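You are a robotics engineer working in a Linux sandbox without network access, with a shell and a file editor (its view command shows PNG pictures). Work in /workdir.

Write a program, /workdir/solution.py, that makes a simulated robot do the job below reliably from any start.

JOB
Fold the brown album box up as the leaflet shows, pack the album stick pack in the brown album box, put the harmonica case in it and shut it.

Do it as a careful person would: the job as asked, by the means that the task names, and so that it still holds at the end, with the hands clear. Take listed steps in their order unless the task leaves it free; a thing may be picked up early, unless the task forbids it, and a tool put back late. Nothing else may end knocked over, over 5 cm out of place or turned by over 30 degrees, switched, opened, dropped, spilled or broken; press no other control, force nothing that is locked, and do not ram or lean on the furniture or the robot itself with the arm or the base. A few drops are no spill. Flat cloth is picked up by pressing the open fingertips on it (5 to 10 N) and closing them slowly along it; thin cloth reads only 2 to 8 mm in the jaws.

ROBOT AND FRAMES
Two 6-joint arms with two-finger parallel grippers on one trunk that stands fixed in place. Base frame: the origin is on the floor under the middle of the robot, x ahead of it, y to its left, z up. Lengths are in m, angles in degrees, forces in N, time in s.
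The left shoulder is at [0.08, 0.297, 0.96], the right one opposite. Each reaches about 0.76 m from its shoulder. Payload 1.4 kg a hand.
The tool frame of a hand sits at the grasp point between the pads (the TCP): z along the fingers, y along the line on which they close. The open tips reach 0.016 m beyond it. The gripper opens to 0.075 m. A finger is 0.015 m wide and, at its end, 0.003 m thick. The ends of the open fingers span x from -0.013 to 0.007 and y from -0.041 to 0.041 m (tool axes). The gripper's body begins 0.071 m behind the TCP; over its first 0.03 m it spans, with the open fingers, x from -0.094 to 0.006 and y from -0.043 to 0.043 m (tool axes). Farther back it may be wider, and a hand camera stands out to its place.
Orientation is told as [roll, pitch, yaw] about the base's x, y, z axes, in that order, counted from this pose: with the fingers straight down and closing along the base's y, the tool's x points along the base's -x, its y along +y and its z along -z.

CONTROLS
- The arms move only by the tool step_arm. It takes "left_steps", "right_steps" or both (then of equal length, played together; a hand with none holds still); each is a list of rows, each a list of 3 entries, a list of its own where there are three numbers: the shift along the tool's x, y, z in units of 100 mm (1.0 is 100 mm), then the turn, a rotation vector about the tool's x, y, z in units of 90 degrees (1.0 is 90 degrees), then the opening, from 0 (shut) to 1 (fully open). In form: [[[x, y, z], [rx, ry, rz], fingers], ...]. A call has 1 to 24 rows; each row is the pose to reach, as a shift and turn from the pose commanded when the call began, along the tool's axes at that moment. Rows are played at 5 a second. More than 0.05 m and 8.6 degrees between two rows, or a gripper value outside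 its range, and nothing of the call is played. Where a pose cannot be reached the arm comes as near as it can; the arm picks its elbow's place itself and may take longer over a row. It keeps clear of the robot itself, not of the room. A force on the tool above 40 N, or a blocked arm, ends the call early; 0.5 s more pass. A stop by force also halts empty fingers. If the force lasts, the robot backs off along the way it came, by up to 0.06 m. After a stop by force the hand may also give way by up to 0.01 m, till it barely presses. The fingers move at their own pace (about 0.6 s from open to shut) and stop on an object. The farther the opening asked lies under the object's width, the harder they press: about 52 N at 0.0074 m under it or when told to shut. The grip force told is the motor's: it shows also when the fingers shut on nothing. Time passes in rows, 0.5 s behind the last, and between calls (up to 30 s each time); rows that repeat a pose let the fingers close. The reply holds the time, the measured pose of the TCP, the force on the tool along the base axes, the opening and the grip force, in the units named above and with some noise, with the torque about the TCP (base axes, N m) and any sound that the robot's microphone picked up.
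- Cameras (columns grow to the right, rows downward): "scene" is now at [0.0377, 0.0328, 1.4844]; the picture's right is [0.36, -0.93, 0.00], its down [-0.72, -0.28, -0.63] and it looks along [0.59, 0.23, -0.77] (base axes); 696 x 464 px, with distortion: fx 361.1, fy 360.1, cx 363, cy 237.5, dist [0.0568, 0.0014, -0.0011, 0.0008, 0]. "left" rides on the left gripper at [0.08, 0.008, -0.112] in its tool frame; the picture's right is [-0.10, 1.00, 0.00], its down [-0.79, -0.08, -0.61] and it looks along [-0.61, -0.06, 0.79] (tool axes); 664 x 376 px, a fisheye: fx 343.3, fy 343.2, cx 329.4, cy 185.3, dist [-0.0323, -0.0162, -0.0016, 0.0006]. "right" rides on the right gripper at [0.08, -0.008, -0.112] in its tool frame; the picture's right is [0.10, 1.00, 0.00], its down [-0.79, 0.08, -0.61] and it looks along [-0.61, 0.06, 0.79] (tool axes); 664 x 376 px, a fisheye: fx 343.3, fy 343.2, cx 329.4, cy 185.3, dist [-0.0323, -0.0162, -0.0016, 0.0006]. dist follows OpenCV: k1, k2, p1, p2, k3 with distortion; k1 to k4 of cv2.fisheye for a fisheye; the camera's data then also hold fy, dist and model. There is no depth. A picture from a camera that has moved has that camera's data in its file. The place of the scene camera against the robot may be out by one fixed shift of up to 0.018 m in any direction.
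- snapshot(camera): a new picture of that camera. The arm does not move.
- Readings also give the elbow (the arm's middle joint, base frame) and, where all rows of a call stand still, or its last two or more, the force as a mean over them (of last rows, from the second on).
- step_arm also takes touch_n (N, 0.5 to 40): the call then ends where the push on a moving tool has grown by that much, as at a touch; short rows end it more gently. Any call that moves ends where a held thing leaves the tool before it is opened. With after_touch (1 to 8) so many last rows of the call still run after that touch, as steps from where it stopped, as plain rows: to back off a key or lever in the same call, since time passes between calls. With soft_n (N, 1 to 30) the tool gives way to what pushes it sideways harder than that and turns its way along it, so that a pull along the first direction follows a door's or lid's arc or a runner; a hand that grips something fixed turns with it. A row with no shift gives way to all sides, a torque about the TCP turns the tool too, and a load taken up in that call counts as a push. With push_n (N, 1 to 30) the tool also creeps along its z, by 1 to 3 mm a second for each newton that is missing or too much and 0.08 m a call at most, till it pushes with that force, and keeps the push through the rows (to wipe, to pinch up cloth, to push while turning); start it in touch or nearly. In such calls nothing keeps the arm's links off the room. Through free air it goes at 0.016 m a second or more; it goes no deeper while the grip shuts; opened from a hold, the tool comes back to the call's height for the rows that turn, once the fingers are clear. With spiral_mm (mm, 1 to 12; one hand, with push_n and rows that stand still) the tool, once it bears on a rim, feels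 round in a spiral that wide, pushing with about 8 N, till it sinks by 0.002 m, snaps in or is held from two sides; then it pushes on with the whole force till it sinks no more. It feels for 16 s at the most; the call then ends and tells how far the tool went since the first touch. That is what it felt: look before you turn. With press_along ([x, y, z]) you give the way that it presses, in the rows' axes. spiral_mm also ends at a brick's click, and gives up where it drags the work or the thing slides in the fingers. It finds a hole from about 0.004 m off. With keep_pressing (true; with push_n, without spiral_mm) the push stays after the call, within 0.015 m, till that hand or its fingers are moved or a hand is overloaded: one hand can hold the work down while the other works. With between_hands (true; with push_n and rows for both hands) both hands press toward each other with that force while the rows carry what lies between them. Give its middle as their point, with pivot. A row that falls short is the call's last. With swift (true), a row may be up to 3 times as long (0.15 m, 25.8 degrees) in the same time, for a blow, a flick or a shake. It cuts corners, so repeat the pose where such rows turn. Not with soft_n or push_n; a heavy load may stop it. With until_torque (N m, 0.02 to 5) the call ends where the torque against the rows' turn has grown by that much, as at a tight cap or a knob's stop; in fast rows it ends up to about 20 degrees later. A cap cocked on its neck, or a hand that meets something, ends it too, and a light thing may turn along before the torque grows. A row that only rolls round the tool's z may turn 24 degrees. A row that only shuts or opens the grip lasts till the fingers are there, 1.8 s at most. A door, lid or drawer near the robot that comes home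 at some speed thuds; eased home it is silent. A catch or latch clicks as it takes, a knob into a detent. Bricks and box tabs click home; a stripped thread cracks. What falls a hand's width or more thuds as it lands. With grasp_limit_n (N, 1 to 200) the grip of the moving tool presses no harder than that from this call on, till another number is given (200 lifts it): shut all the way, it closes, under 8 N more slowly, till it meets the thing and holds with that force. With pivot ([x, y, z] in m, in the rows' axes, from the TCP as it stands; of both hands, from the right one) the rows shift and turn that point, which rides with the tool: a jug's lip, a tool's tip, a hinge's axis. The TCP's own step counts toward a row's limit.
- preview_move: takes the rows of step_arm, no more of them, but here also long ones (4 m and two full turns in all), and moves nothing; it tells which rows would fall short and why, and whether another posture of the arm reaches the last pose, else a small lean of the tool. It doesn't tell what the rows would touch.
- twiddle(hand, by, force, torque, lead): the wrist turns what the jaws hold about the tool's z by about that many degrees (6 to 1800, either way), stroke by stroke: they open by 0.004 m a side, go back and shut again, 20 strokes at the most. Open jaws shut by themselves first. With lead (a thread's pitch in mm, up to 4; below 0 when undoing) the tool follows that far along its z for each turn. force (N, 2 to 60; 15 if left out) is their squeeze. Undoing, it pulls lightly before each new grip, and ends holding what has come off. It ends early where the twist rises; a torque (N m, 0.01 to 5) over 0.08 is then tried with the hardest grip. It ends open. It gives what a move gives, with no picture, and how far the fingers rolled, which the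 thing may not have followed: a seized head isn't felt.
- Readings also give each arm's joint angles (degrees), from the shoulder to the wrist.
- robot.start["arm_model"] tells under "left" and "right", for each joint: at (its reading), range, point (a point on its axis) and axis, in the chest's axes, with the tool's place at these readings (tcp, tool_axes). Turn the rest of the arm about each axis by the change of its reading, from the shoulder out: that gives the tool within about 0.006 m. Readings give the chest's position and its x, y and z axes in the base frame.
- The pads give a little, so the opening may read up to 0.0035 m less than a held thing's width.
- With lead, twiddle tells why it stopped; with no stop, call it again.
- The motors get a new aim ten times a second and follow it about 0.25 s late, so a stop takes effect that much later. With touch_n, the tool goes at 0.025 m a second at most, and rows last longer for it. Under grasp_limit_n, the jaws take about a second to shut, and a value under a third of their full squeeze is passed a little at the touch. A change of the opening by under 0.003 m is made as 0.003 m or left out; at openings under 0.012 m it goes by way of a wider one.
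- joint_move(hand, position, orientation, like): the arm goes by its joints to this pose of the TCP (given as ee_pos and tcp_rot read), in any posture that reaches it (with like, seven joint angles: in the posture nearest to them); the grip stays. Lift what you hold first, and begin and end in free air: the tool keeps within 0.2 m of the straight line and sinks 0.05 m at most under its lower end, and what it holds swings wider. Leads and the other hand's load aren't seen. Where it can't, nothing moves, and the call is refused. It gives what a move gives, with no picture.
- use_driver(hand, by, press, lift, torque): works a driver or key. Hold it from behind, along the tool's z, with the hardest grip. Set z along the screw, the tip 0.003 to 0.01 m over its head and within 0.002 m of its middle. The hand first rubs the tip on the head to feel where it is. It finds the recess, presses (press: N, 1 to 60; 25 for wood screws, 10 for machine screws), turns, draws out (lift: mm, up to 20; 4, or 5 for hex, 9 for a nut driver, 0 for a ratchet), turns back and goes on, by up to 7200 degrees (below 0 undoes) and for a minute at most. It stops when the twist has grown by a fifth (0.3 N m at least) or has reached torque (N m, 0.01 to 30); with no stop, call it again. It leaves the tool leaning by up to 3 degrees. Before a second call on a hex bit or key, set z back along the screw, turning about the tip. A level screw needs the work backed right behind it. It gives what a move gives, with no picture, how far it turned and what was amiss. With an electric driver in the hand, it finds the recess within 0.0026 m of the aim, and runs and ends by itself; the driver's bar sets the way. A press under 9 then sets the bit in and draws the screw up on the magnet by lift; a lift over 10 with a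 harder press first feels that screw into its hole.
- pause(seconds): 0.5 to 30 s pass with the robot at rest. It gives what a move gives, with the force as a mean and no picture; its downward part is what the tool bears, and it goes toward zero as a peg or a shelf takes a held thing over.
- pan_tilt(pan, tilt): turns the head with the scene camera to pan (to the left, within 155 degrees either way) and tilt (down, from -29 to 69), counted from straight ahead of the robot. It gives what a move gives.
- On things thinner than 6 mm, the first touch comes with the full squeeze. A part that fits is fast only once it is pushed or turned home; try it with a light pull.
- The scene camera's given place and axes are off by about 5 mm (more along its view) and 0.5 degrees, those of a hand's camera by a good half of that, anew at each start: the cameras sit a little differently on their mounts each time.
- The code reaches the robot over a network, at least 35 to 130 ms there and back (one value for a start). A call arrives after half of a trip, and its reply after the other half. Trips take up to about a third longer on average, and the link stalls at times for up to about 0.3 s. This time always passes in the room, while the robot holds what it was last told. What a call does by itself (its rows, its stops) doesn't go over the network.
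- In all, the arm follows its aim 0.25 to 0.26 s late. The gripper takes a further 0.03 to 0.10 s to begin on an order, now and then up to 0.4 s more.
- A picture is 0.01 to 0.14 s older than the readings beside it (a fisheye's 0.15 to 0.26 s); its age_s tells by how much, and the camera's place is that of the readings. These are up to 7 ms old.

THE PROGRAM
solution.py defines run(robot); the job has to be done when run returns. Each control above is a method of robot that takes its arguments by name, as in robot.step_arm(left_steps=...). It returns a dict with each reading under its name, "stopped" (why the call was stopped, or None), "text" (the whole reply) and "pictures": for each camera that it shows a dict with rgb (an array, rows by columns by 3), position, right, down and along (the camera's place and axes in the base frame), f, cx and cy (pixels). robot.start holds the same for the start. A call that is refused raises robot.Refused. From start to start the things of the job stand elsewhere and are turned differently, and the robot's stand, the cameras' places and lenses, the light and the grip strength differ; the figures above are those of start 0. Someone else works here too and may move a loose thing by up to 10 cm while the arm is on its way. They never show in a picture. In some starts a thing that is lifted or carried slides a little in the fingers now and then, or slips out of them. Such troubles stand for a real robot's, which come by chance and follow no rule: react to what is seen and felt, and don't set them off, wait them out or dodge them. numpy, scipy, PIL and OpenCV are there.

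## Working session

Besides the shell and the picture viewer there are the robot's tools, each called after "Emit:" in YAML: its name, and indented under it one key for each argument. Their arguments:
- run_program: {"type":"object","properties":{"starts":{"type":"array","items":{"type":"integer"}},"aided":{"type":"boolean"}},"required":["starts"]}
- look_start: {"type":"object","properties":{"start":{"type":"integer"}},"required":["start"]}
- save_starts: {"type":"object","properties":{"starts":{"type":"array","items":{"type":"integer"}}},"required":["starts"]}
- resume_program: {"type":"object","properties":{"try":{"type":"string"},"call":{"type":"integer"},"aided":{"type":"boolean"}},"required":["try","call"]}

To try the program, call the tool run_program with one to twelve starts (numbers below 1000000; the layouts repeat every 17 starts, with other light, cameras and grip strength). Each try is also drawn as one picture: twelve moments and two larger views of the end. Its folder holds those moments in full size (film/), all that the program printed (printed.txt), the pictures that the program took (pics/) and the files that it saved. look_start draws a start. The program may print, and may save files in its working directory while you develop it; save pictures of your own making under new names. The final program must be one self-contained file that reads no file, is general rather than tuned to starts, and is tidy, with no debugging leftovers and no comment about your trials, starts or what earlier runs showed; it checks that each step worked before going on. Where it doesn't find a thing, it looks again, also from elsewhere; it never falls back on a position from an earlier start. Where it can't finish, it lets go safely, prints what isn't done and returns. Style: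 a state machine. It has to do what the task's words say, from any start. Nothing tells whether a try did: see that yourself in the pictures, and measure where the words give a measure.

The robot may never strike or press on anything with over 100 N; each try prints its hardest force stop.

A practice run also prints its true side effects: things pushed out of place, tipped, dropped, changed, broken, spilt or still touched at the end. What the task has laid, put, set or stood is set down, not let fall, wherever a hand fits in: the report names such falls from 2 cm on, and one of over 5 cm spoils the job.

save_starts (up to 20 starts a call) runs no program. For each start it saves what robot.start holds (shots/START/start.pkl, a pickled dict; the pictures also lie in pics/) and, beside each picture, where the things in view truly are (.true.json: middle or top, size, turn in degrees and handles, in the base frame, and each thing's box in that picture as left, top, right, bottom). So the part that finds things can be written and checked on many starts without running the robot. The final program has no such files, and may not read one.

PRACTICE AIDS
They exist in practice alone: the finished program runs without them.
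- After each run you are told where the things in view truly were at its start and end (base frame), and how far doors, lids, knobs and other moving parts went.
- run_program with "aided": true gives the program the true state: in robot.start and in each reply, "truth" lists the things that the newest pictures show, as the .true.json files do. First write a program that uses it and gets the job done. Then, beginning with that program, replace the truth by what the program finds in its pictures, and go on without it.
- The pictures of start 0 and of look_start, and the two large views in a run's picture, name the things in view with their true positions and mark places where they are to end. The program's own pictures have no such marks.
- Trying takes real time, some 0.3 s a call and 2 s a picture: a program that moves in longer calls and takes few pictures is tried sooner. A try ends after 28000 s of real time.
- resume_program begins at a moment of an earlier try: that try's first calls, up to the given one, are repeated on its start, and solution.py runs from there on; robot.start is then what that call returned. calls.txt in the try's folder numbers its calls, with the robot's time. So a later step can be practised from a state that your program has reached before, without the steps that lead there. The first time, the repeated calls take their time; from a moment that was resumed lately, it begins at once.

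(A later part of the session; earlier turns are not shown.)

Emit:
run_program:
  starts: [57,58,59,60,61,62,63,64,65,66,67,68]
  aided: false

```text
start 57: the program ran to its end; ended at 1570 s after 790 calls; force stops 2, the hardest at 40 N; side effects: none; picture: runs/094_start57/film.png
truly, at the start (base frame, m): brown album box middle [0.461, 0.149, 0.741], turned -7.0 degrees; album stick pack middle [0.399, -0.164, 0.749], turned -86.0 degrees; brown album box inside top [0.461, 0.151, 0.743], turned -7.0 degrees; harmonica case middle [0.554, -0.102, 0.751], turned -162.0 degrees; brown album box left side middle [0.341, 0.164, 0.741], turned to 0.0 degrees (shut 90.0, open 0.0); brown album box left back ear middle [0.353, 0.269, 0.741], turned to 0.0 degrees (shut 90.0, open 0.0); brown album box back wall middle [0.474, 0.255, 0.741], turned to -0.0 degrees (shut 90.0, open 0.0); brown album box left front ear middle [0.328, 0.057, 0.741], turned to -0.0 degrees (shut 90.0, open 0.0); brown album box left lid wing middle [0.376, 0.371, 0.741], turned to 0.0 degrees (shut 90.0, open 0.0); brown album box front wall middle [0.448, 0.044, 0.741], turned to -0.0 degrees (shut 90.0, open 0.0); brown album box lid middle [0.486, 0.355, 0.741], turned to 0.0 degrees (shut 90.0, open 0.0); brown album box wall top middle [0.445, 0.016, 0.741], turned to -0.0 degrees (shut 90.0, open 0.0); brown album box inner wall middle [0.441, -0.011, 0.741], turned to 0.0 degrees (shut 90.0, open 0.0); brown album box right side middle [0.581, 0.135, 0.741], turned to 0.0 degrees (shut 90.0, open 0.0); brown album box right back ear middle [0.594, 0.24, 0.741], turned to 0.0 degrees (shut 90.0, open 0.0); brown album box lid flap middle [0.497, 0.451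, 0.741], turned to 0.0 degrees (shut 90.0, open 0.0)
truly, at the end (base frame, m): brown album box middle [0.438, 0.021, 0.741], turned 17.0 degrees; album stick pack middle [0.406, 0.031, 0.752], turned -75.0 degrees; brown album box inside top [0.438, 0.022, 0.743], turned 17.0 degrees; harmonica case middle [0.467, 0.045, 0.754], turned -74.0 degrees
truly, parts that move: brown album box left side turns from 90 (shut) to 0 (open) degrees: 0 at the start, 0 to 137 on the way, 89.7 at the end; brown album box left back ear turns from 90 (shut) to 0 (open) degrees: 0 at the start, -4.1 to 158.5 on the way, 89.4 at the end; brown album box back wall turns from 90 (shut) to 0 (open) degrees: -0 at the start, -0.7 to 90.6 on the way, 87.6 at the end; brown album box left front ear turns from 90 (shut) to 0 (open) degrees: -0 at the start, -4.1 to 148.7 on the way, 89.6 at the end; brown album box left lid wing turns from 90 (shut) to 0 (open) degrees: 0 at the start, 0 to 163.5 on the way, 97 at the end; brown album box front wall turns from 90 (shut) to 0 (open) degrees: -0 at the start, -0 to 91.3 on the way, 89.5 at the end; brown album box lid turns from 90 (shut) to 0 (open) degrees: 0 at the start, -3.9 to 94.9 on the way, 94.9 at the end; brown album box wall top turns from 90 (shut) to 0 (open) degrees: -0 at the start, -0.1 to 92.1 on the way, 82.1 at the end
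The box is folded, packed and shut.

start 58: the program ran to its end; ended at 1289 s after 626 calls; force stops 2, the hardest at 40 N; side effects: none; picture: runs/094_start58/film.png
truly, at the start (base frame, m): brown album box middle [0.431, 0.163, 0.741], turned 17.0 degrees; album stick pack middle [0.396, -0.156, 0.749], turned 145.0 degrees; brown album box inside top [0.43, 0.165, 0.743], turned 17.0 degrees; harmonica case middle [0.489, -0.124, 0.751], turned 87.0 degrees; brown album box left side middle [0.315, 0.128, 0.741], turned to 0.0 degrees (shut 90.0, open 0.0); brown album box left back ear middle [0.284, 0.229, 0.741], turned to 0.0 degrees (shut 90.0, open 0.0); brown album box back wall middle [0.4, 0.265, 0.741], turned to -0.0 degrees (shut 90.0, open 0.0); brown album box left front ear middle [0.346, 0.025, 0.741], turned to -0.0 degrees (shut 90.0, open 0.0); brown album box front wall middle [0.462, 0.061, 0.741], turned to -0.0 degrees (shut 90.0, open 0.0); brown album box wall top middle [0.47, 0.035, 0.741], turned to -0.0 degrees (shut 90.0, open 0.0); brown album box right side middle [0.547, 0.198, 0.741], turned to 0.0 degrees (shut 90.0, open 0.0); brown album box left lid wing middle [0.264, 0.332, 0.741], turned to 0.0 degrees (shut 90.0, open 0.0); brown album box inner wall middle [0.478, 0.009, 0.741], turned to -0.0 degrees (shut 90.0, open 0.0); brown album box lid middle [0.371, 0.362, 0.741], turned to -0.0 degrees (shut 90.0, open 0.0); brown album box right back ear middle [0.516, 0.3, 0.741], turned to 0.0 degrees (shut 90.0, open 0.0); brown album box right front ear middle [0.578, 0.096, 0.741], turned to -0.0 degrees (shut 90.0, open 0.0)
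truly, at the end (base frame, m): brown album box middle [0.434, 0.03, 0.741], turned 18.0 degrees; album stick pack middle [0.398, 0.03, 0.752], turned 108.0 degrees; brown album box inside top [0.434, 0.032, 0.743], turned 18.0 degrees; harmonica case middle [0.465, 0.053, 0.754], turned 109.0 degrees
truly, parts that move: brown album box left side turns from 90 (shut) to 0 (open) degrees: 0 at the start, 0 to 138.8 on the way, 89.7 at the end; brown album box left back ear turns from 90 (shut) to 0 (open) degrees: 0 at the start, -6.5 to 159.1 on the way, 89.5 at the end; brown album box back wall turns from 90 (shut) to 0 (open) degrees: -0 at the start, -1.2 to 90.6 on the way, 87.6 at the end; brown album box left front ear turns from 90 (shut) to 0 (open) degrees: -0 at the start, -6.4 to 148.6 on the way, 89.6 at the end; brown album box front wall turns from 90 (shut) to 0 (open) degrees: -0 at the start, -0 to 91.3 on the way, 89.5 at the end; brown album box wall top turns from 90 (shut) to 0 (open) degrees: -0 at the start, -0 to 95.9 on the way, 87.6 at the end; brown album box right side turns from 90 (shut) to 0 (open) degrees: 0 at the start, 0 to 136 on the way, 89.7 at the end; brown album box left lid wing turns from 90 (shut) to 0 (open) degrees: 0 at the start, 0 to 157.5 on the way, 92.6 at the end
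The box is folded, packed and shut.

start 59: the program ran to its end; ended at 1030 s after 490 calls; force stops 0; side effects: none; picture: runs/094_start59/film.png
truly, at the start (base frame, m): brown album box middle [0.33, 0.163, 0.741], turned 22.0 degrees; album stick pack middle [0.495, -0.068, 0.749], turned -80.0 degrees; brown album box inside top [0.329, 0.164, 0.743], turned 22.0 degrees; harmonica case middle [0.593, 0.068, 0.751], turned -25.0 degrees; brown album box back wall middle [0.291, 0.262, 0.741], turned to -0.0 degrees (shut 90.0, open 0.0); brown album box lid middle [0.253, 0.355, 0.741], turned to 0.0 degrees (shut 90.0, open 0.0); brown album box right back ear middle [0.403, 0.305, 0.741], turned to 0.0 degrees (shut 90.0, open 0.0); brown album box left back ear middle [0.178, 0.217, 0.741], turned to 0.0 degrees (shut 90.0, open 0.0); brown album box right side middle [0.442, 0.207, 0.741], turned to 0.0 degrees (shut 90.0, open 0.0); brown album box right lid wing middle [0.355, 0.399, 0.741], turned to 0.0 degrees (shut 90.0, open 0.0); brown album box left side middle [0.217, 0.118, 0.741], turned to 0.0 degrees (shut 90.0, open 0.0); brown album box left lid wing middle [0.149, 0.318, 0.741], turned to 0.0 degrees (shut 90.0, open 0.0); brown album box front wall middle [0.369, 0.064, 0.741], turned to -0.0 degrees (shut 90.0, open 0.0); brown album box lid flap middle [0.218, 0.445, 0.741], turned to 0.0 degrees (shut 90.0, open 0.0); album box leaflet middle [0.53, 0.424, 0.873], turned -45.0 degrees; brown album box wall top middle [0.379, 0.038, 0.741], turned to -0.0 degrees (shut 90.0, open 0.0)
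truly, at the end (base frame, m): brown album box middle [0.483, -0.019, 0.741], turned 24.0 degrees; album stick pack middle [0.443, -0.032, 0.752], turned -65.0 degrees; brown album box inside top [0.482, -0.017, 0.743], turned 24.0 degrees; harmonica case middle [0.511, 0.004, 0.754], turned -64.0 degrees; album box leaflet middle [0.532, 0.426, 0.873], turned -46.0 degrees; shirt basket middle [0.068, 0.806, 0.785], turned -135.0 degrees
truly, parts that move: brown album box back wall turns from 90 (shut) to 0 (open) degrees: -0 at the start, -2.8 to 90.5 on the way, 87.6 at the end; brown album box lid turns from 90 (shut) to 0 (open) degrees: 0 at the start, -0.1 to 94.9 on the way, 94.8 at the end; brown album box right back ear turns from 90 (shut) to 0 (open) degrees: 0 at the start, -6.2 to 157.9 on the way, 89.4 at the end; brown album box left back ear turns from 90 (shut) to 0 (open) degrees: 0 at the start, -12.8 to 156.9 on the way, 89.5 at the end; brown album box right side turns from 90 (shut) to 0 (open) degrees: 0 at the start, 0 to 138.7 on the way, 89.7 at the end; brown album box right lid wing turns from 90 (shut) to 0 (open) degrees: 0 at the start, -0.2 to 168.7 on the way, 99.4 at the end; brown album box left side turns from 90 (shut) to 0 (open) degrees: 0 at the start, 0 to 142.1 on the way, 90.2 at the end; brown album box left lid wing turns from 90 (shut) to 0 (open) degrees: 0 at the start, 0 to 168.7 on the way, 99.6 at the end
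The box is folded, packed and shut.

start 60: the program ran to its end; ended at 1446 s after 708 calls; force stops 1, the hardest at 40 N; side effects: none; picture: runs/094_start60/film.png
truly, at the start (base frame, m): brown album box middle [0.468, 0.118, 0.741], turned 30.0 degrees; album stick pack middle [0.681, -0.094, 0.749], turned 44.0 degrees; brown album box inside top [0.467, 0.12, 0.743], turned 30.0 degrees; harmonica case middle [0.688, 0.019, 0.751], turned -131.0 degrees; brown album box left lid wing middle [0.266, 0.244, 0.741], turned to 0.0 degrees (shut 90.0, open 0.0); brown album box lid middle [0.363, 0.297, 0.741], turned to 0.0 degrees (shut 90.0, open 0.0); brown album box left back ear middle [0.311, 0.148, 0.741], turned to 0.0 degrees (shut 90.0, open 0.0); brown album box back wall middle [0.415, 0.21, 0.741], turned to -0.0 degrees (shut 90.0, open 0.0); brown album box left front ear middle [0.418, -0.036, 0.741], turned to -0.0 degrees (shut 90.0, open 0.0); brown album box lid flap middle [0.314, 0.38, 0.741], turned to 0.0 degrees (shut 90.0, open 0.0); brown album box left side middle [0.364, 0.057, 0.741], turned to 0.0 degrees (shut 90.0, open 0.0); brown album box right lid wing middle [0.457, 0.356, 0.741], turned to 0.0 degrees (shut 90.0, open 0.0); brown album box right back ear middle [0.519, 0.271, 0.741], turned to 0.0 degrees (shut 90.0, open 0.0); brown album box wall top middle [0.536, 0.003, 0.741], turned to -0.0 degrees (shut 90.0, open 0.0); brown album box front wall middle [0.522, 0.027, 0.741], turned to -0.0 degrees (shut 90.0, open 0.0); brown album box inner wall middle [0.55, -0.021, 0.741], turned to 0.0 degrees (shut 90.0, open 0.0)
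truly, at the end (base frame, m): brown album box middle [0.499, 0.075, 0.741], turned 16.0 degrees; album stick pack middle [0.464, 0.04, 0.752], turned 120.0 degrees; brown album box inside top [0.498, 0.076, 0.743], turned 16.0 degrees; harmonica case middle [0.544, 0.07, 0.754], turned 100.0 degrees; teal band t-shirt middle [0.183, 0.775, 0.776], its own corners (two of the hem, then the upper outer ends) [[0.123, 0.828, 0.745], [0.18, 0.783, 0.745], [0.148, 0.671, 0.745], [0.198, 0.868, 0.745]], the middle of its top edge [0.226, 0.699, 0.749], 21% lying open; shirt basket middle [0.174, 0.771, 0.785], turned -135.0 degrees
truly, parts that move: brown album box left lid wing turns from 90 (shut) to 0 (open) degrees: 0 at the start, 0 to 171.1 on the way, 100.3 at the end; brown album box lid turns from 90 (shut) to 0 (open) degrees: 0 at the start, -2.6 to 120.9 on the way, 72.5 at the end; brown album box left back ear turns from 90 (shut) to 0 (open) degrees: 0 at the start, -11.7 to 170.1 on the way, 89.2 at the end; brown album box back wall turns from 90 (shut) to 0 (open) degrees: -0 at the start, -1 to 90.7 on the way, 85 at the end; brown album box left front ear turns from 90 (shut) to 0 (open) degrees: -0 at the start, -11.5 to 145.5 on the way, 89.6 at the end; brown album box lid flap turns from 90 (shut) to 0 (open) degrees: 0 at the start, 0 to 107.9 on the way, 53.9 at the end; brown album box left side turns from 90 (shut) to 0 (open) degrees: 0 at the start, 0 to 141 on the way, 89.3 at the end; brown album box right lid wing turns from 90 (shut) to 0 (open) degrees: 0 at the start, 0 to 158 on the way, 92.3 at the end
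Stopped, as it did not come right in several tries. Not done: bring the lid over; tuck the flap in and press the lid shut; make sure that the lid stays shut.

start 61: the program ran to its end; ended at 1230 s after 619 calls; force stops 1, the hardest at 40 N; side effects: none; picture: runs/094_start61/film.png
truly, at the start (base frame, m): brown album box middle [0.396, 0.147, 0.741], turned 2.0 degrees; album stick pack middle [0.41, -0.117, 0.749], turned -62.0 degrees; brown album box inside top [0.396, 0.149, 0.743], turned 2.0 degrees; harmonica case middle [0.539, -0.065, 0.751], turned 98.0 degrees; brown album box left side middle [0.275, 0.144, 0.741], turned to 0.0 degrees (shut 90.0, open 0.0); brown album box left back ear middle [0.272, 0.249, 0.741], turned to 0.0 degrees (shut 90.0, open 0.0); brown album box left front ear middle [0.278, 0.036, 0.741], turned to -0.0 degrees (shut 90.0, open 0.0); brown album box back wall middle [0.393, 0.253, 0.741], turned to -0.0 degrees (shut 90.0, open 0.0); brown album box front wall middle [0.399, 0.041, 0.741], turned to -0.0 degrees (shut 90.0, open 0.0); brown album box wall top middle [0.4, 0.013, 0.741], turned to -0.0 degrees (shut 90.0, open 0.0); brown album box inner wall middle [0.401, -0.015, 0.741], turned to 0.0 degrees (shut 90.0, open 0.0); brown album box left lid wing middle [0.279, 0.354, 0.741], turned to 0.0 degrees (shut 90.0, open 0.0); brown album box right side middle [0.517, 0.15, 0.741], turned to 0.0 degrees (shut 90.0, open 0.0); brown album box lid middle [0.39, 0.354, 0.741], turned to 0.0 degrees (shut 90.0, open 0.0); brown album box right back ear middle [0.514, 0.256, 0.741], turned to 0.0 degrees (shut 90.0, open 0.0); brown album box right front ear middle [0.52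, 0.043, 0.741], turned to -0.0 degrees (shut 90.0, open 0.0)
truly, at the end (base frame, m): brown album box middle [0.405, 0.016, 0.741], turned 14.0 degrees; album stick pack middle [0.369, 0.026, 0.752], turned -78.0 degrees; brown album box inside top [0.405, 0.017, 0.743], turned 14.0 degrees; harmonica case middle [0.439, 0.043, 0.754], turned 103.0 degrees; desk mat middle [0.194, -0.844, 0.751], turned 180.0 degrees
truly, parts that move: brown album box left side turns from 90 (shut) to 0 (open) degrees: 0 at the start, 0 to 135.6 on the way, 89.7 at the end; brown album box left back ear turns from 90 (shut) to 0 (open) degrees: 0 at the start, -3.1 to 157.5 on the way, 89.4 at the end; brown album box left front ear turns from 90 (shut) to 0 (open) degrees: -0 at the start, -3.1 to 149.7 on the way, 89.6 at the end; brown album box back wall turns from 90 (shut) to 0 (open) degrees: -0 at the start, -1.8 to 90.5 on the way, 87.6 at the end; brown album box front wall turns from 90 (shut) to 0 (open) degrees: -0 at the start, -0 to 91 on the way, 89.4 at the end; brown album box wall top turns from 90 (shut) to 0 (open) degrees: -0 at the start, -0.1 to 95.9 on the way, 83.5 at the end; brown album box inner wall turns from 90 (shut) to 0 (open) degrees: 0 at the start, 0 to 109.4 on the way, 95.6 at the end; brown album box left lid wing turns from 90 (shut) to 0 (open) degrees: 0 at the start, 0 to 158.5 on the way, 93.3 at the end
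The box is folded, packed and shut.

start 62: the program ran to its end; ended at 1106 s after 562 calls; force stops 1, the hardest at 40 N; side effects: none; picture: runs/094_start62/film.png
truly, at the start (base frame, m): brown album box middle [0.4, 0.17, 0.741], turned 61.0 degrees; album stick pack middle [0.555, -0.096, 0.749], turned -173.0 degrees; brown album box inside top [0.398, 0.17, 0.743], turned 61.0 degrees; harmonica case middle [0.646, 0.053, 0.751], turned -166.0 degrees; brown album box back wall middle [0.307, 0.222, 0.741], turned to -0.0 degrees (shut 90.0, open 0.0); brown album box right back ear middle [0.367, 0.327, 0.741], turned to 0.0 degrees (shut 90.0, open 0.0); brown album box lid middle [0.219, 0.271, 0.741], turned to 0.0 degrees (shut 90.0, open 0.0); brown album box right side middle [0.459, 0.275, 0.741], turned to 0.0 degrees (shut 90.0, open 0.0); brown album box left back ear middle [0.248, 0.116, 0.741], turned to 0.0 degrees (shut 90.0, open 0.0); brown album box left side middle [0.34, 0.064, 0.741], turned to 0.0 degrees (shut 90.0, open 0.0); brown album box right lid wing middle [0.271, 0.37, 0.741], turned to 0.0 degrees (shut 90.0, open 0.0); brown album box left lid wing middle [0.162, 0.176, 0.741], turned to 0.0 degrees (shut 90.0, open 0.0); brown album box front wall middle [0.492, 0.117, 0.741], turned to -0.0 degrees (shut 90.0, open 0.0); brown album box wall top middle [0.517, 0.104, 0.741], turned to -0.0 degrees (shut 90.0, open 0.0); brown album box right front ear middle [0.553, 0.222, 0.741], turned to -0.0 degrees (shut 90.0, open 0.0); brown album box lid flap middle [0.135, 0.319, 0.741], turned to 0.0 degrees (shut 90.0, open 0.0)
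truly, at the end (base frame, m): brown album box middle [0.491, 0.055, 0.741], turned 25.0 degrees; album stick pack middle [0.452, 0.05, 0.752], turned -66.0 degrees; brown album box inside top [0.49, 0.057, 0.743], turned 25.0 degrees; harmonica case middle [0.513, 0.078, 0.754], turned 116.0 degrees; album box leaflet middle [0.57, 0.463, 0.873], turned -46.0 degrees; teal band t-shirt middle [0.112, 0.846, 0.776], its own corners (two of the hem, then the upper outer ends) [[0.053, 0.899, 0.745], [0.109, 0.853, 0.745], [0.077, 0.741, 0.745], [0.127, 0.939, 0.745]], the middle of its top edge [0.155, 0.77, 0.749], 21% lying open; shirt basket middle [0.103, 0.841, 0.785], turned -135.0 degrees
truly, parts that move: brown album box back wall turns from 90 (shut) to 0 (open) degrees: -0 at the start, -1.2 to 90.5 on the way, 87.6 at the end; brown album box right back ear turns from 90 (shut) to 0 (open) degrees: 0 at the start, -9.2 to 158.4 on the way, 89.4 at the end; brown album box lid turns from 90 (shut) to 0 (open) degrees: 0 at the start, -3.7 to 94.9 on the way, 94.9 at the end; brown album box right side turns from 90 (shut) to 0 (open) degrees: 0 at the start, 0 to 140.4 on the way, 89.7 at the end; brown album box left back ear turns from 90 (shut) to 0 (open) degrees: 0 at the start, -9.9 to 149.8 on the way, 89.4 at the end; brown album box left side turns from 90 (shut) to 0 (open) degrees: 0 at the start, 0 to 140.7 on the way, 89.7 at the end; brown album box right lid wing turns from 90 (shut) to 0 (open) degrees: 0 at the start, 0 to 158.6 on the way, 92.5 at the end; brown album box left lid wing turns from 90 (shut) to 0 (open) degrees: 0 at the start, 0 to 155.3 on the way, 90.9 at the end
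The box is folded, packed and shut.

start 63: the program ran to its end; ended at 1107 s after 534 calls; force stops 2, the hardest at 40 N; side effects: none; picture: runs/094_start63/film.png
truly, at the start (base frame, m): brown album box middle [0.347, 0.128, 0.741], turned 41.0 degrees; album stick pack middle [0.537, -0.05, 0.749], turned 77.0 degrees; brown album box inside top [0.346, 0.129, 0.743], turned 41.0 degrees; harmonica case middle [0.631, 0.054, 0.751], turned -36.0 degrees; brown album box back wall middle [0.277, 0.208, 0.741], turned to -0.0 degrees (shut 90.0, open 0.0); brown album box right back ear middle [0.368, 0.287, 0.741], turned to 0.0 degrees (shut 90.0, open 0.0); brown album box lid middle [0.21, 0.284, 0.741], turned to 0.0 degrees (shut 90.0, open 0.0); brown album box right lid wing middle [0.292, 0.359, 0.741], turned to 0.0 degrees (shut 90.0, open 0.0); brown album box right side middle [0.438, 0.208, 0.741], turned to 0.0 degrees (shut 90.0, open 0.0); brown album box left back ear middle [0.186, 0.128, 0.741], turned to 0.0 degrees (shut 90.0, open 0.0); brown album box left lid wing middle [0.125, 0.213, 0.741], turned to 0.0 degrees (shut 90.0, open 0.0); brown album box lid flap middle [0.147, 0.356, 0.741], turned to 0.0 degrees (shut 90.0, open 0.0); brown album box left side middle [0.256, 0.048, 0.741], turned to 0.0 degrees (shut 90.0, open 0.0); brown album box front wall middle [0.417, 0.048, 0.741], turned to -0.0 degrees (shut 90.0, open 0.0); album box leaflet middle [0.53, 0.424, 0.873], turned -45.0 degrees; brown album box right front ear middle [0.509, 0.127, 0.741], turned to -0.0 degrees (shut 90.0, open 0.0)
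truly, at the end (base frame, m): brown album box middle [0.474, 0.0, 0.741], turned 29.0 degrees; album stick pack middle [0.439, -0.017, 0.752], turned 120.0 degrees; brown album box inside top [0.473, 0.001, 0.743], turned 29.0 degrees; harmonica case middle [0.498, 0.027, 0.754], turned -61.0 degrees; album box leaflet middle [0.535, 0.428, 0.873], turned -46.0 degrees; teal band t-shirt middle [0.077, 0.811, 0.776], its own corners (two of the hem, then the upper outer ends) [[0.017, 0.863, 0.745], [0.074, 0.818, 0.745], [0.042, 0.706, 0.745], [0.092, 0.904, 0.745]], the middle of its top edge [0.12, 0.735, 0.749], 21% lying open; shirt basket middle [0.068, 0.806, 0.785], turned -135.0 degrees
truly, parts that move: brown album box back wall turns from 90 (shut) to 0 (open) degrees: -0 at the start, -3.3 to 90.5 on the way, 87.6 at the end; brown album box right back ear turns from 90 (shut) to 0 (open) degrees: 0 at the start, -12.6 to 157.7 on the way, 89.5 at the end; brown album box lid turns from 90 (shut) to 0 (open) degrees: 0 at the start, -0.1 to 94.9 on the way, 94.9 at the end; brown album box right lid wing turns from 90 (shut) to 0 (open) degrees: 0 at the start, -0.2 to 161.8 on the way, 94.7 at the end; brown album box right side turns from 90 (shut) to 0 (open) degrees: 0 at the start, 0 to 142 on the way, 89.7 at the end; brown album box left back ear turns from 90 (shut) to 0 (open) degrees: 0 at the start, -12.7 to 155.1 on the way, 89.4 at the end; brown album box left lid wing turns from 90 (shut) to 0 (open) degrees: 0 at the start, 0 to 161 on the way, 94.5 at the end; brown album box lid flap turns from 90 (shut) to 0 (open) degrees: 0 at the start, 0 to 103.9 on the way, 84.8 at the end
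The box is folded, packed and shut.

start 64: the program ran to its end; ended at 1131 s after 545 calls; force stops 0; side effects: none; picture: runs/094_start64/film.png
truly, at the start (base frame, m): brown album box middle [0.414, 0.234, 0.741], turned 37.0 degrees; album stick pack middle [0.547, 0.004, 0.749], turned 61.0 degrees; brown album box inside top [0.413, 0.235, 0.743], turned 37.0 degrees; harmonica case middle [0.652, 0.072, 0.751], turned -22.0 degrees; brown album box back wall middle [0.35, 0.318, 0.741], turned to -0.0 degrees (shut 90.0, open 0.0); brown album box left back ear middle [0.254, 0.244, 0.741], turned to 0.0 degrees (shut 90.0, open 0.0); brown album box lid middle [0.289, 0.398, 0.741], turned to 0.0 degrees (shut 90.0, open 0.0); brown album box left side middle [0.318, 0.16, 0.741], turned to 0.0 degrees (shut 90.0, open 0.0); brown album box left lid wing middle [0.199, 0.334, 0.741], turned to 0.0 degrees (shut 90.0, open 0.0); brown album box right back ear middle [0.446, 0.391, 0.741], turned to 0.0 degrees (shut 90.0, open 0.0); brown album box left front ear middle [0.383, 0.075, 0.741], turned to -0.0 degrees (shut 90.0, open 0.0); brown album box right side middle [0.511, 0.307, 0.741], turned to 0.0 degrees (shut 90.0, open 0.0); brown album box right lid wing middle [0.375, 0.468, 0.741], turned to 0.0 degrees (shut 90.0, open 0.0); brown album box front wall middle [0.479, 0.149, 0.741], turned to -0.0 degrees (shut 90.0, open 0.0); brown album box lid flap middle [0.23, 0.475, 0.741], turned to 0.0 degrees (shut 90.0, open 0.0); brown album box wall top middle [0.496, 0.127, 0.741], turned to -0.0 degrees (shut 90.0, open 0.0)
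truly, at the end (base frame, m): brown album box middle [0.514, 0.043, 0.741], turned 25.0 degrees; album stick pack middle [0.477, 0.033, 0.752], turned 117.0 degrees; brown album box inside top [0.514, 0.044, 0.743], turned 25.0 degrees; harmonica case middle [0.542, 0.059, 0.754], turned -65.0 degrees; album box leaflet middle [0.571, 0.464, 0.873], turned -47.0 degrees; teal band t-shirt middle [0.112, 0.846, 0.776], its own corners (two of the hem, then the upper outer ends) [[0.053, 0.899, 0.745], [0.11, 0.853, 0.745], [0.077, 0.741, 0.745], [0.128, 0.939, 0.745]], the middle of its top edge [0.155, 0.77, 0.749], 21% lying open; shirt basket middle [0.103, 0.841, 0.785], turned -135.0 degrees
truly, parts that move: brown album box back wall turns from 90 (shut) to 0 (open) degrees: -0 at the start, -0.9 to 90.5 on the way, 87.6 at the end; brown album box left back ear turns from 90 (shut) to 0 (open) degrees: 0 at the start, -8 to 151.6 on the way, 89.4 at the end; brown album box lid turns from 90 (shut) to 0 (open) degrees: 0 at the start, -3.9 to 94.9 on the way, 94.8 at the end; brown album box left side turns from 90 (shut) to 0 (open) degrees: 0 at the start, 0 to 139.8 on the way, 89.9 at the end; brown album box left lid wing turns from 90 (shut) to 0 (open) degrees: 0 at the start, 0 to 171.6 on the way, 101.5 at the end; brown album box right back ear turns from 90 (shut) to 0 (open) degrees: 0 at the start, -4.5 to 158 on the way, 89.4 at the end; brown album box left front ear turns from 90 (shut) to 0 (open) degrees: -0 at the start, -7.8 to 158.2 on the way, 89.6 at the end; brown album box right side turns from 90 (shut) to 0 (open) degrees: 0 at the start, 0 to 137.1 on the way, 89.7 at the end
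The box is folded, packed and shut.

start 65: the program ran to its end; ended at 968 s after 466 calls; force stops 0; side effects: none; picture: runs/094_start65/film.png
truly, at the start (base frame, m): brown album box middle [0.432, 0.086, 0.741], turned 43.0 degrees; album stick pack middle [0.564, -0.139, 0.749], turned -105.0 degrees; brown album box inside top [0.43, 0.087, 0.743], turned 43.0 degrees; harmonica case middle [0.692, -0.058, 0.751], turned 138.0 degrees; brown album box left back ear middle [0.271, 0.08, 0.741], turned to 0.0 degrees (shut 90.0, open 0.0); brown album box back wall middle [0.359, 0.164, 0.741], turned to -0.0 degrees (shut 90.0, open 0.0); brown album box left lid wing middle [0.207, 0.163, 0.741], turned to 0.0 degrees (shut 90.0, open 0.0); brown album box lid middle [0.289, 0.237, 0.741], turned to 0.0 degrees (shut 90.0, open 0.0); brown album box left side middle [0.343, 0.003, 0.741], turned to 0.0 degrees (shut 90.0, open 0.0); brown album box right back ear middle [0.447, 0.246, 0.741], turned to 0.0 degrees (shut 90.0, open 0.0); brown album box lid flap middle [0.223, 0.307, 0.741], turned to 0.0 degrees (shut 90.0, open 0.0); brown album box right lid wing middle [0.368, 0.315, 0.741], turned to 0.0 degrees (shut 90.0, open 0.0); brown album box right side middle [0.52, 0.169, 0.741], turned to 0.0 degrees (shut 90.0, open 0.0); brown album box front wall middle [0.505, 0.009, 0.741], turned to -0.0 degrees (shut 90.0, open 0.0); brown album box left front ear middle [0.417, -0.075, 0.741], turned to -0.0 degrees (shut 90.0, open 0.0); brown album box wall top middle [0.524, -0.011, 0.741], turned to -0.0 degrees (shut 90.0, open 0.0)
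truly, at the end (base frame, m): brown album box middle [0.497, -0.021, 0.741], turned 28.0 degrees; album stick pack middle [0.458, -0.035, 0.752], turned -65.0 degrees; brown album box inside top [0.496, -0.02, 0.743], turned 28.0 degrees; harmonica case middle [0.522, 0.006, 0.754], turned 119.0 degrees; shirt basket middle [0.139, 0.735, 0.785], turned -135.0 degrees
truly, parts that move: brown album box left back ear turns from 90 (shut) to 0 (open) degrees: 0 at the start, -10.3 to 152.9 on the way, 89.4 at the end; brown album box back wall turns from 90 (shut) to 0 (open) degrees: -0 at the start, -1.1 to 90.5 on the way, 87.6 at the end; brown album box left lid wing turns from 90 (shut) to 0 (open) degrees: 0 at the start, 0 to 159 on the way, 93.7 at the end; brown album box lid turns from 90 (shut) to 0 (open) degrees: 0 at the start, -4.5 to 94.9 on the way, 94.9 at the end; brown album box left side turns from 90 (shut) to 0 (open) degrees: 0 at the start, 0 to 140.9 on the way, 89.7 at the end; brown album box right back ear turns from 90 (shut) to 0 (open) degrees: 0 at the start, -12.2 to 157.2 on the way, 89.4 at the end; brown album box lid flap turns from 90 (shut) to 0 (open) degrees: 0 at the start, 0 to 106.8 on the way, 84.8 at the end; brown album box right lid wing turns from 90 (shut) to 0 (open) degrees: 0 at the start, 0 to 159.8 on the way, 93.7 at the end
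The box is folded, packed and shut.

start 66: the program ran to its end; ended at 1046 s after 499 calls; force stops 1, the hardest at 40 N; side effects: none; picture: runs/094_start66/film.png
truly, at the start (base frame, m): brown album box middle [0.42, 0.071, 0.741], turned 44.0 degrees; album stick pack middle [0.562, -0.223, 0.749], turned 72.0 degrees; brown album box inside top [0.419, 0.072, 0.743], turned 44.0 degrees; harmonica case middle [0.596, -0.094, 0.751], turned 129.0 degrees; brown album box back wall middle [0.346, 0.147, 0.741], turned to -0.0 degrees (shut 90.0, open 0.0); brown album box lid middle [0.275, 0.219, 0.741], turned to 0.0 degrees (shut 90.0, open 0.0); brown album box right back ear middle [0.433, 0.231, 0.741], turned to 0.0 degrees (shut 90.0, open 0.0); brown album box right lid wing middle [0.352, 0.299, 0.741], turned to 0.0 degrees (shut 90.0, open 0.0); brown album box left front ear middle [0.409, -0.09, 0.741], turned to -0.0 degrees (shut 90.0, open 0.0); brown album box left back ear middle [0.26, 0.062, 0.741], turned to 0.0 degrees (shut 90.0, open 0.0); brown album box right side middle [0.507, 0.156, 0.741], turned to 0.0 degrees (shut 90.0, open 0.0); brown album box left lid wing middle [0.194, 0.144, 0.741], turned to 0.0 degrees (shut 90.0, open 0.0); album box leaflet middle [0.565, 0.318, 0.873], turned -45.0 degrees; brown album box lid flap middle [0.208, 0.288, 0.741], turned to 0.0 degrees (shut 90.0, open 0.0); brown album box left side middle [0.334, -0.014, 0.741], turned to 0.0 degrees (shut 90.0, open 0.0); brown album box front wall middle [0.495, -0.005, 0.741], turned to -0.0 degrees (shut 90.0, open 0.0)
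truly, at the end (base frame, m): brown album box middle [0.462, -0.062, 0.741], turned 25.0 degrees; album stick pack middle [0.424, -0.07, 0.752], turned 116.0 degrees; brown album box inside top [0.461, -0.061, 0.743], turned 25.0 degrees; harmonica case middle [0.485, -0.039, 0.754], turned -65.0 degrees; shirt basket middle [0.103, 0.7, 0.785], turned -135.0 degrees
truly, parts that move: brown album box back wall turns from 90 (shut) to 0 (open) degrees: -0 at the start, -0.8 to 90.5 on the way, 87.6 at the end; brown album box lid turns from 90 (shut) to 0 (open) degrees: 0 at the start, -3.5 to 94.5 on the way, 94.5 at the end; brown album box right back ear turns from 90 (shut) to 0 (open) degrees: 0 at the start, -12.9 to 158 on the way, 89.4 at the end; brown album box right lid wing turns from 90 (shut) to 0 (open) degrees: 0 at the start, 0 to 162.7 on the way, 95.4 at the end; brown album box left front ear turns from 90 (shut) to 0 (open) degrees: -0 at the start, -13.8 to 148 on the way, 89.6 at the end; brown album box left back ear turns from 90 (shut) to 0 (open) degrees: 0 at the start, -14.1 to 158.4 on the way, 89.4 at the end; brown album box right side turns from 90 (shut) to 0 (open) degrees: 0 at the start, 0 to 142.2 on the way, 89.6 at the end; brown album box left lid wing turns from 90 (shut) to 0 (open) degrees: 0 at the start, 0 to 161.3 on the way, 94.9 at the end
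The box is folded, packed and shut.

start 67: the program ran to its end; ended at 1389 s after 693 calls; force stops 2, the hardest at 40 N; side effects: none; picture: runs/094_start67/film.png
truly, at the start (base frame, m): brown album box middle [0.441, 0.158, 0.741], turned 19.0 degrees; album stick pack middle [0.451, -0.156, 0.749], turned 108.0 degrees; brown album box inside top [0.44, 0.16, 0.743], turned 19.0 degrees; harmonica case middle [0.55, -0.16, 0.751], turned -55.0 degrees; brown album box left back ear middle [0.292, 0.22, 0.741], turned to 0.0 degrees (shut 90.0, open 0.0); brown album box left side middle [0.326, 0.12, 0.741], turned to 0.0 degrees (shut 90.0, open 0.0); brown album box back wall middle [0.407, 0.259, 0.741], turned to -0.0 degrees (shut 90.0, open 0.0); brown album box left lid wing middle [0.268, 0.322, 0.741], turned to 0.0 degrees (shut 90.0, open 0.0); brown album box left front ear middle [0.36, 0.018, 0.741], turned to -0.0 degrees (shut 90.0, open 0.0); brown album box lid middle [0.374, 0.355, 0.741], turned to -0.0 degrees (shut 90.0, open 0.0); brown album box front wall middle [0.475, 0.058, 0.741], turned to -0.0 degrees (shut 90.0, open 0.0); brown album box wall top middle [0.484, 0.031, 0.741], turned to -0.0 degrees (shut 90.0, open 0.0); brown album box inner wall middle [0.492, 0.005, 0.741], turned to -0.0 degrees (shut 90.0, open 0.0); brown album box right back ear middle [0.521, 0.297, 0.741], turned to 0.0 degrees (shut 90.0, open 0.0); brown album box right side middle [0.555, 0.197, 0.741], turned to 0.0 degrees (shut 90.0, open 0.0); brown album box lid flap middle [0.343, 0.446, 0.741], turned to 0.0 degrees (shut 90.0, open 0.0)
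truly, at the end (base frame, m): brown album box middle [0.501, -0.001, 0.741], turned 31.0 degrees; album stick pack middle [0.464, -0.005, 0.752], turned 122.0 degrees; brown album box inside top [0.5, 0.0, 0.743], turned 31.0 degrees; harmonica case middle [0.524, 0.031, 0.754], turned 119.0 degrees
truly, parts that move: brown album box left back ear turns from 90 (shut) to 0 (open) degrees: 0 at the start, -7.7 to 157.8 on the way, 89.4 at the end; brown album box left side turns from 90 (shut) to 0 (open) degrees: 0 at the start, 0 to 137.7 on the way, 89.7 at the end; brown album box back wall turns from 90 (shut) to 0 (open) degrees: -0 at the start, -0.7 to 90.5 on the way, 87.6 at the end; brown album box left lid wing turns from 90 (shut) to 0 (open) degrees: 0 at the start, 0 to 169.1 on the way, 99.8 at the end; brown album box left front ear turns from 90 (shut) to 0 (open) degrees: -0 at the start, -7.6 to 149.2 on the way, 89.6 at the end; brown album box lid turns from 90 (shut) to 0 (open) degrees: -0 at the start, -4.2 to 94.9 on the way, 94.9 at the end; brown album box front wall turns from 90 (shut) to 0 (open) degrees: -0 at the start, -0 to 91.1 on the way, 89.4 at the end; brown album box wall top turns from 90 (shut) to 0 (open) degrees: -0 at the start, -0 to 96.1 on the way, 86.4 at the end
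The box is folded, packed and shut.

start 68: the program ran to its end; ended at 1136 s after 584 calls; force stops 0; side effects: none; picture: runs/094_start68/film.png
truly, at the start (base frame, m): brown album box middle [0.436, 0.229, 0.741], turned 41.0 degrees; album stick pack middle [0.543, -0.026, 0.749], turned 178.0 degrees; brown album box inside top [0.435, 0.231, 0.743], turned 41.0 degrees; harmonica case middle [0.638, 0.041, 0.751], turned -84.0 degrees; brown album box left back ear middle [0.275, 0.23, 0.741], turned to 0.0 degrees (shut 90.0, open 0.0); brown album box left side middle [0.344, 0.15, 0.741], turned to 0.0 degrees (shut 90.0, open 0.0); brown album box back wall middle [0.366, 0.31, 0.741], turned to -0.0 degrees (shut 90.0, open 0.0); brown album box left lid wing middle [0.214, 0.316, 0.741], turned to 0.0 degrees (shut 90.0, open 0.0); brown album box lid middle [0.3, 0.386, 0.741], turned to 0.0 degrees (shut 90.0, open 0.0); brown album box left front ear middle [0.415, 0.069, 0.741], turned to -0.0 degrees (shut 90.0, open 0.0); brown album box front wall middle [0.505, 0.149, 0.741], turned to -0.0 degrees (shut 90.0, open 0.0); brown album box right back ear middle [0.458, 0.388, 0.741], turned to 0.0 degrees (shut 90.0, open 0.0); brown album box right side middle [0.527, 0.309, 0.741], turned to 0.0 degrees (shut 90.0, open 0.0); brown album box wall top middle [0.524, 0.128, 0.741], turned to -0.0 degrees (shut 90.0, open 0.0); brown album box right lid wing middle [0.382, 0.461, 0.741], turned to 0.0 degrees (shut 90.0, open 0.0); brown album box inner wall middle [0.542, 0.107, 0.741], turned to 0.0 degrees (shut 90.0, open 0.0)
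truly, at the end (base frame, m): brown album box middle [0.46, 0.078, 0.741], turned 23.0 degrees; album stick pack middle [0.421, 0.081, 0.752], turned 112.0 degrees; brown album box inside top [0.46, 0.079, 0.743], turned 23.0 degrees; harmonica case middle [0.491, 0.109, 0.754], turned -66.0 degrees; teal band t-shirt middle [0.112, 0.846, 0.776], its own corners (two of the hem, then the upper outer ends) [[0.053, 0.899, 0.745], [0.109, 0.853, 0.745], [0.077, 0.741, 0.745], [0.127, 0.939, 0.745]], the middle of its top edge [0.155, 0.77, 0.749], 21% lying open; album box leaflet middle [0.579, 0.472, 0.873], turned -46.0 degrees; shirt basket middle [0.103, 0.841, 0.785], turned -135.0 degrees
truly, parts that move: brown album box left back ear turns from 90 (shut) to 0 (open) degrees: 0 at the start, -5.3 to 159 on the way, 89.4 at the end; brown album box left side turns from 90 (shut) to 0 (open) degrees: 0 at the start, 0 to 137.1 on the way, 89.7 at the end; brown album box back wall turns from 90 (shut) to 0 (open) degrees: -0 at the start, -1.1 to 90.6 on the way, 87.6 at the end; brown album box left lid wing turns from 90 (shut) to 0 (open) degrees: 0 at the start, 0 to 157.3 on the way, 92.6 at the end; brown album box lid turns from 90 (shut) to 0 (open) degrees: 0 at the start, -3.6 to 94.9 on the way, 94.9 at the end; brown album box left front ear turns from 90 (shut) to 0 (open) degrees: -0 at the start, -5.3 to 145.6 on the way, 89.6 at the end; brown album box front wall turns from 90 (shut) to 0 (open) degrees: -0 at the start, -0 to 91.3 on the way, 89.4 at the end; brown album box right back ear turns from 90 (shut) to 0 (open) degrees: 0 at the start, -7.9 to 159 on the way, 89.4 at the end
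The box is folded, packed and shut.
```

View /workdir/runs/094_start60/film.png

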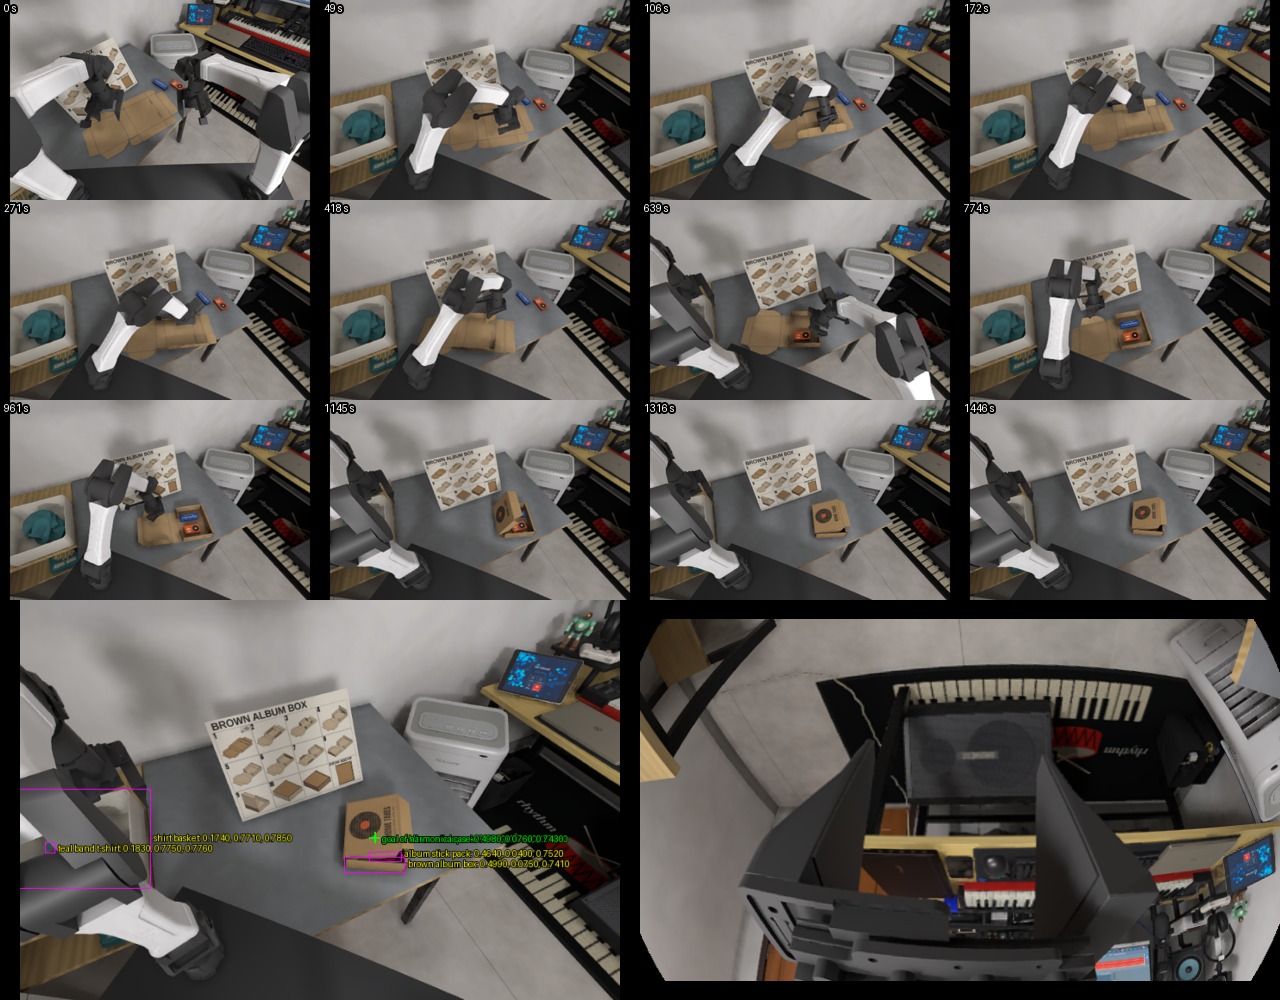

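```bash
cd /workdir/runs/094_start60; ls; ls pics | wc -l; ls pics | tail -90 | tr '\n' ' '; cp /workdir/solution.py /workdir/dev/sol_094.py; tail -5 calls.txt | cut -c1-300
```

```text
calls.txt
film
film.png
pics
printed.txt
solution.py
218
415_left.json 415_left.png 417_left.json 417_left.png 429_left.json 429_left.png 431_left.json 431_left.png 438_left.json 438_left.png 440_left.json 440_left.png 452_left.json 452_left.png 463_left.json 463_left.png 465_left.json 465_left.png 477_left.json 477_left.png 489_left.json 489_left.png 491_left.json 491_left.png 504_left.json 504_left.png 514_left.json 514_left.png 516_left.json 516_left.png 523_left.json 523_left.png 525_left.json 525_left.png 537_left.json 537_left.png 539_left.json 539_left.png 546_left.json 546_left.png 549_right.json 549_right.png 552_left.json 552_left.png 591_scene.json 591_scene.png 593_right.json 593_right.png 621_scene.json 621_scene.png 623_right.json 623_right.png 640_right.json 640_right.png 643_right.json 643_right.png 652_right.json 652_right.png 663_right.json 663_right.png 664_right.json 664_right.png 667_right.json 667_right.png 676_right.json 676_right.png 678_right.json 678_right.png 688_right.json 688_right.png 701_scene.json 701_scene.png 703_right.json 703_right.png 705_right.json 705_right.png 726_scene.json 726_scene.png 728_right.json 728_right.png 730_right.json 730_right.png 748_right.json 748_right.png 751_right.json 751_right.png 753_right.json 753_right.png 766_scene.json 766_scene.png 704 1433.7 s step_arm
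705 1444.2 s pause
706 1445.3 s pan_tilt
707 1446.3 s pause
708 1446.4 s snapshot
```

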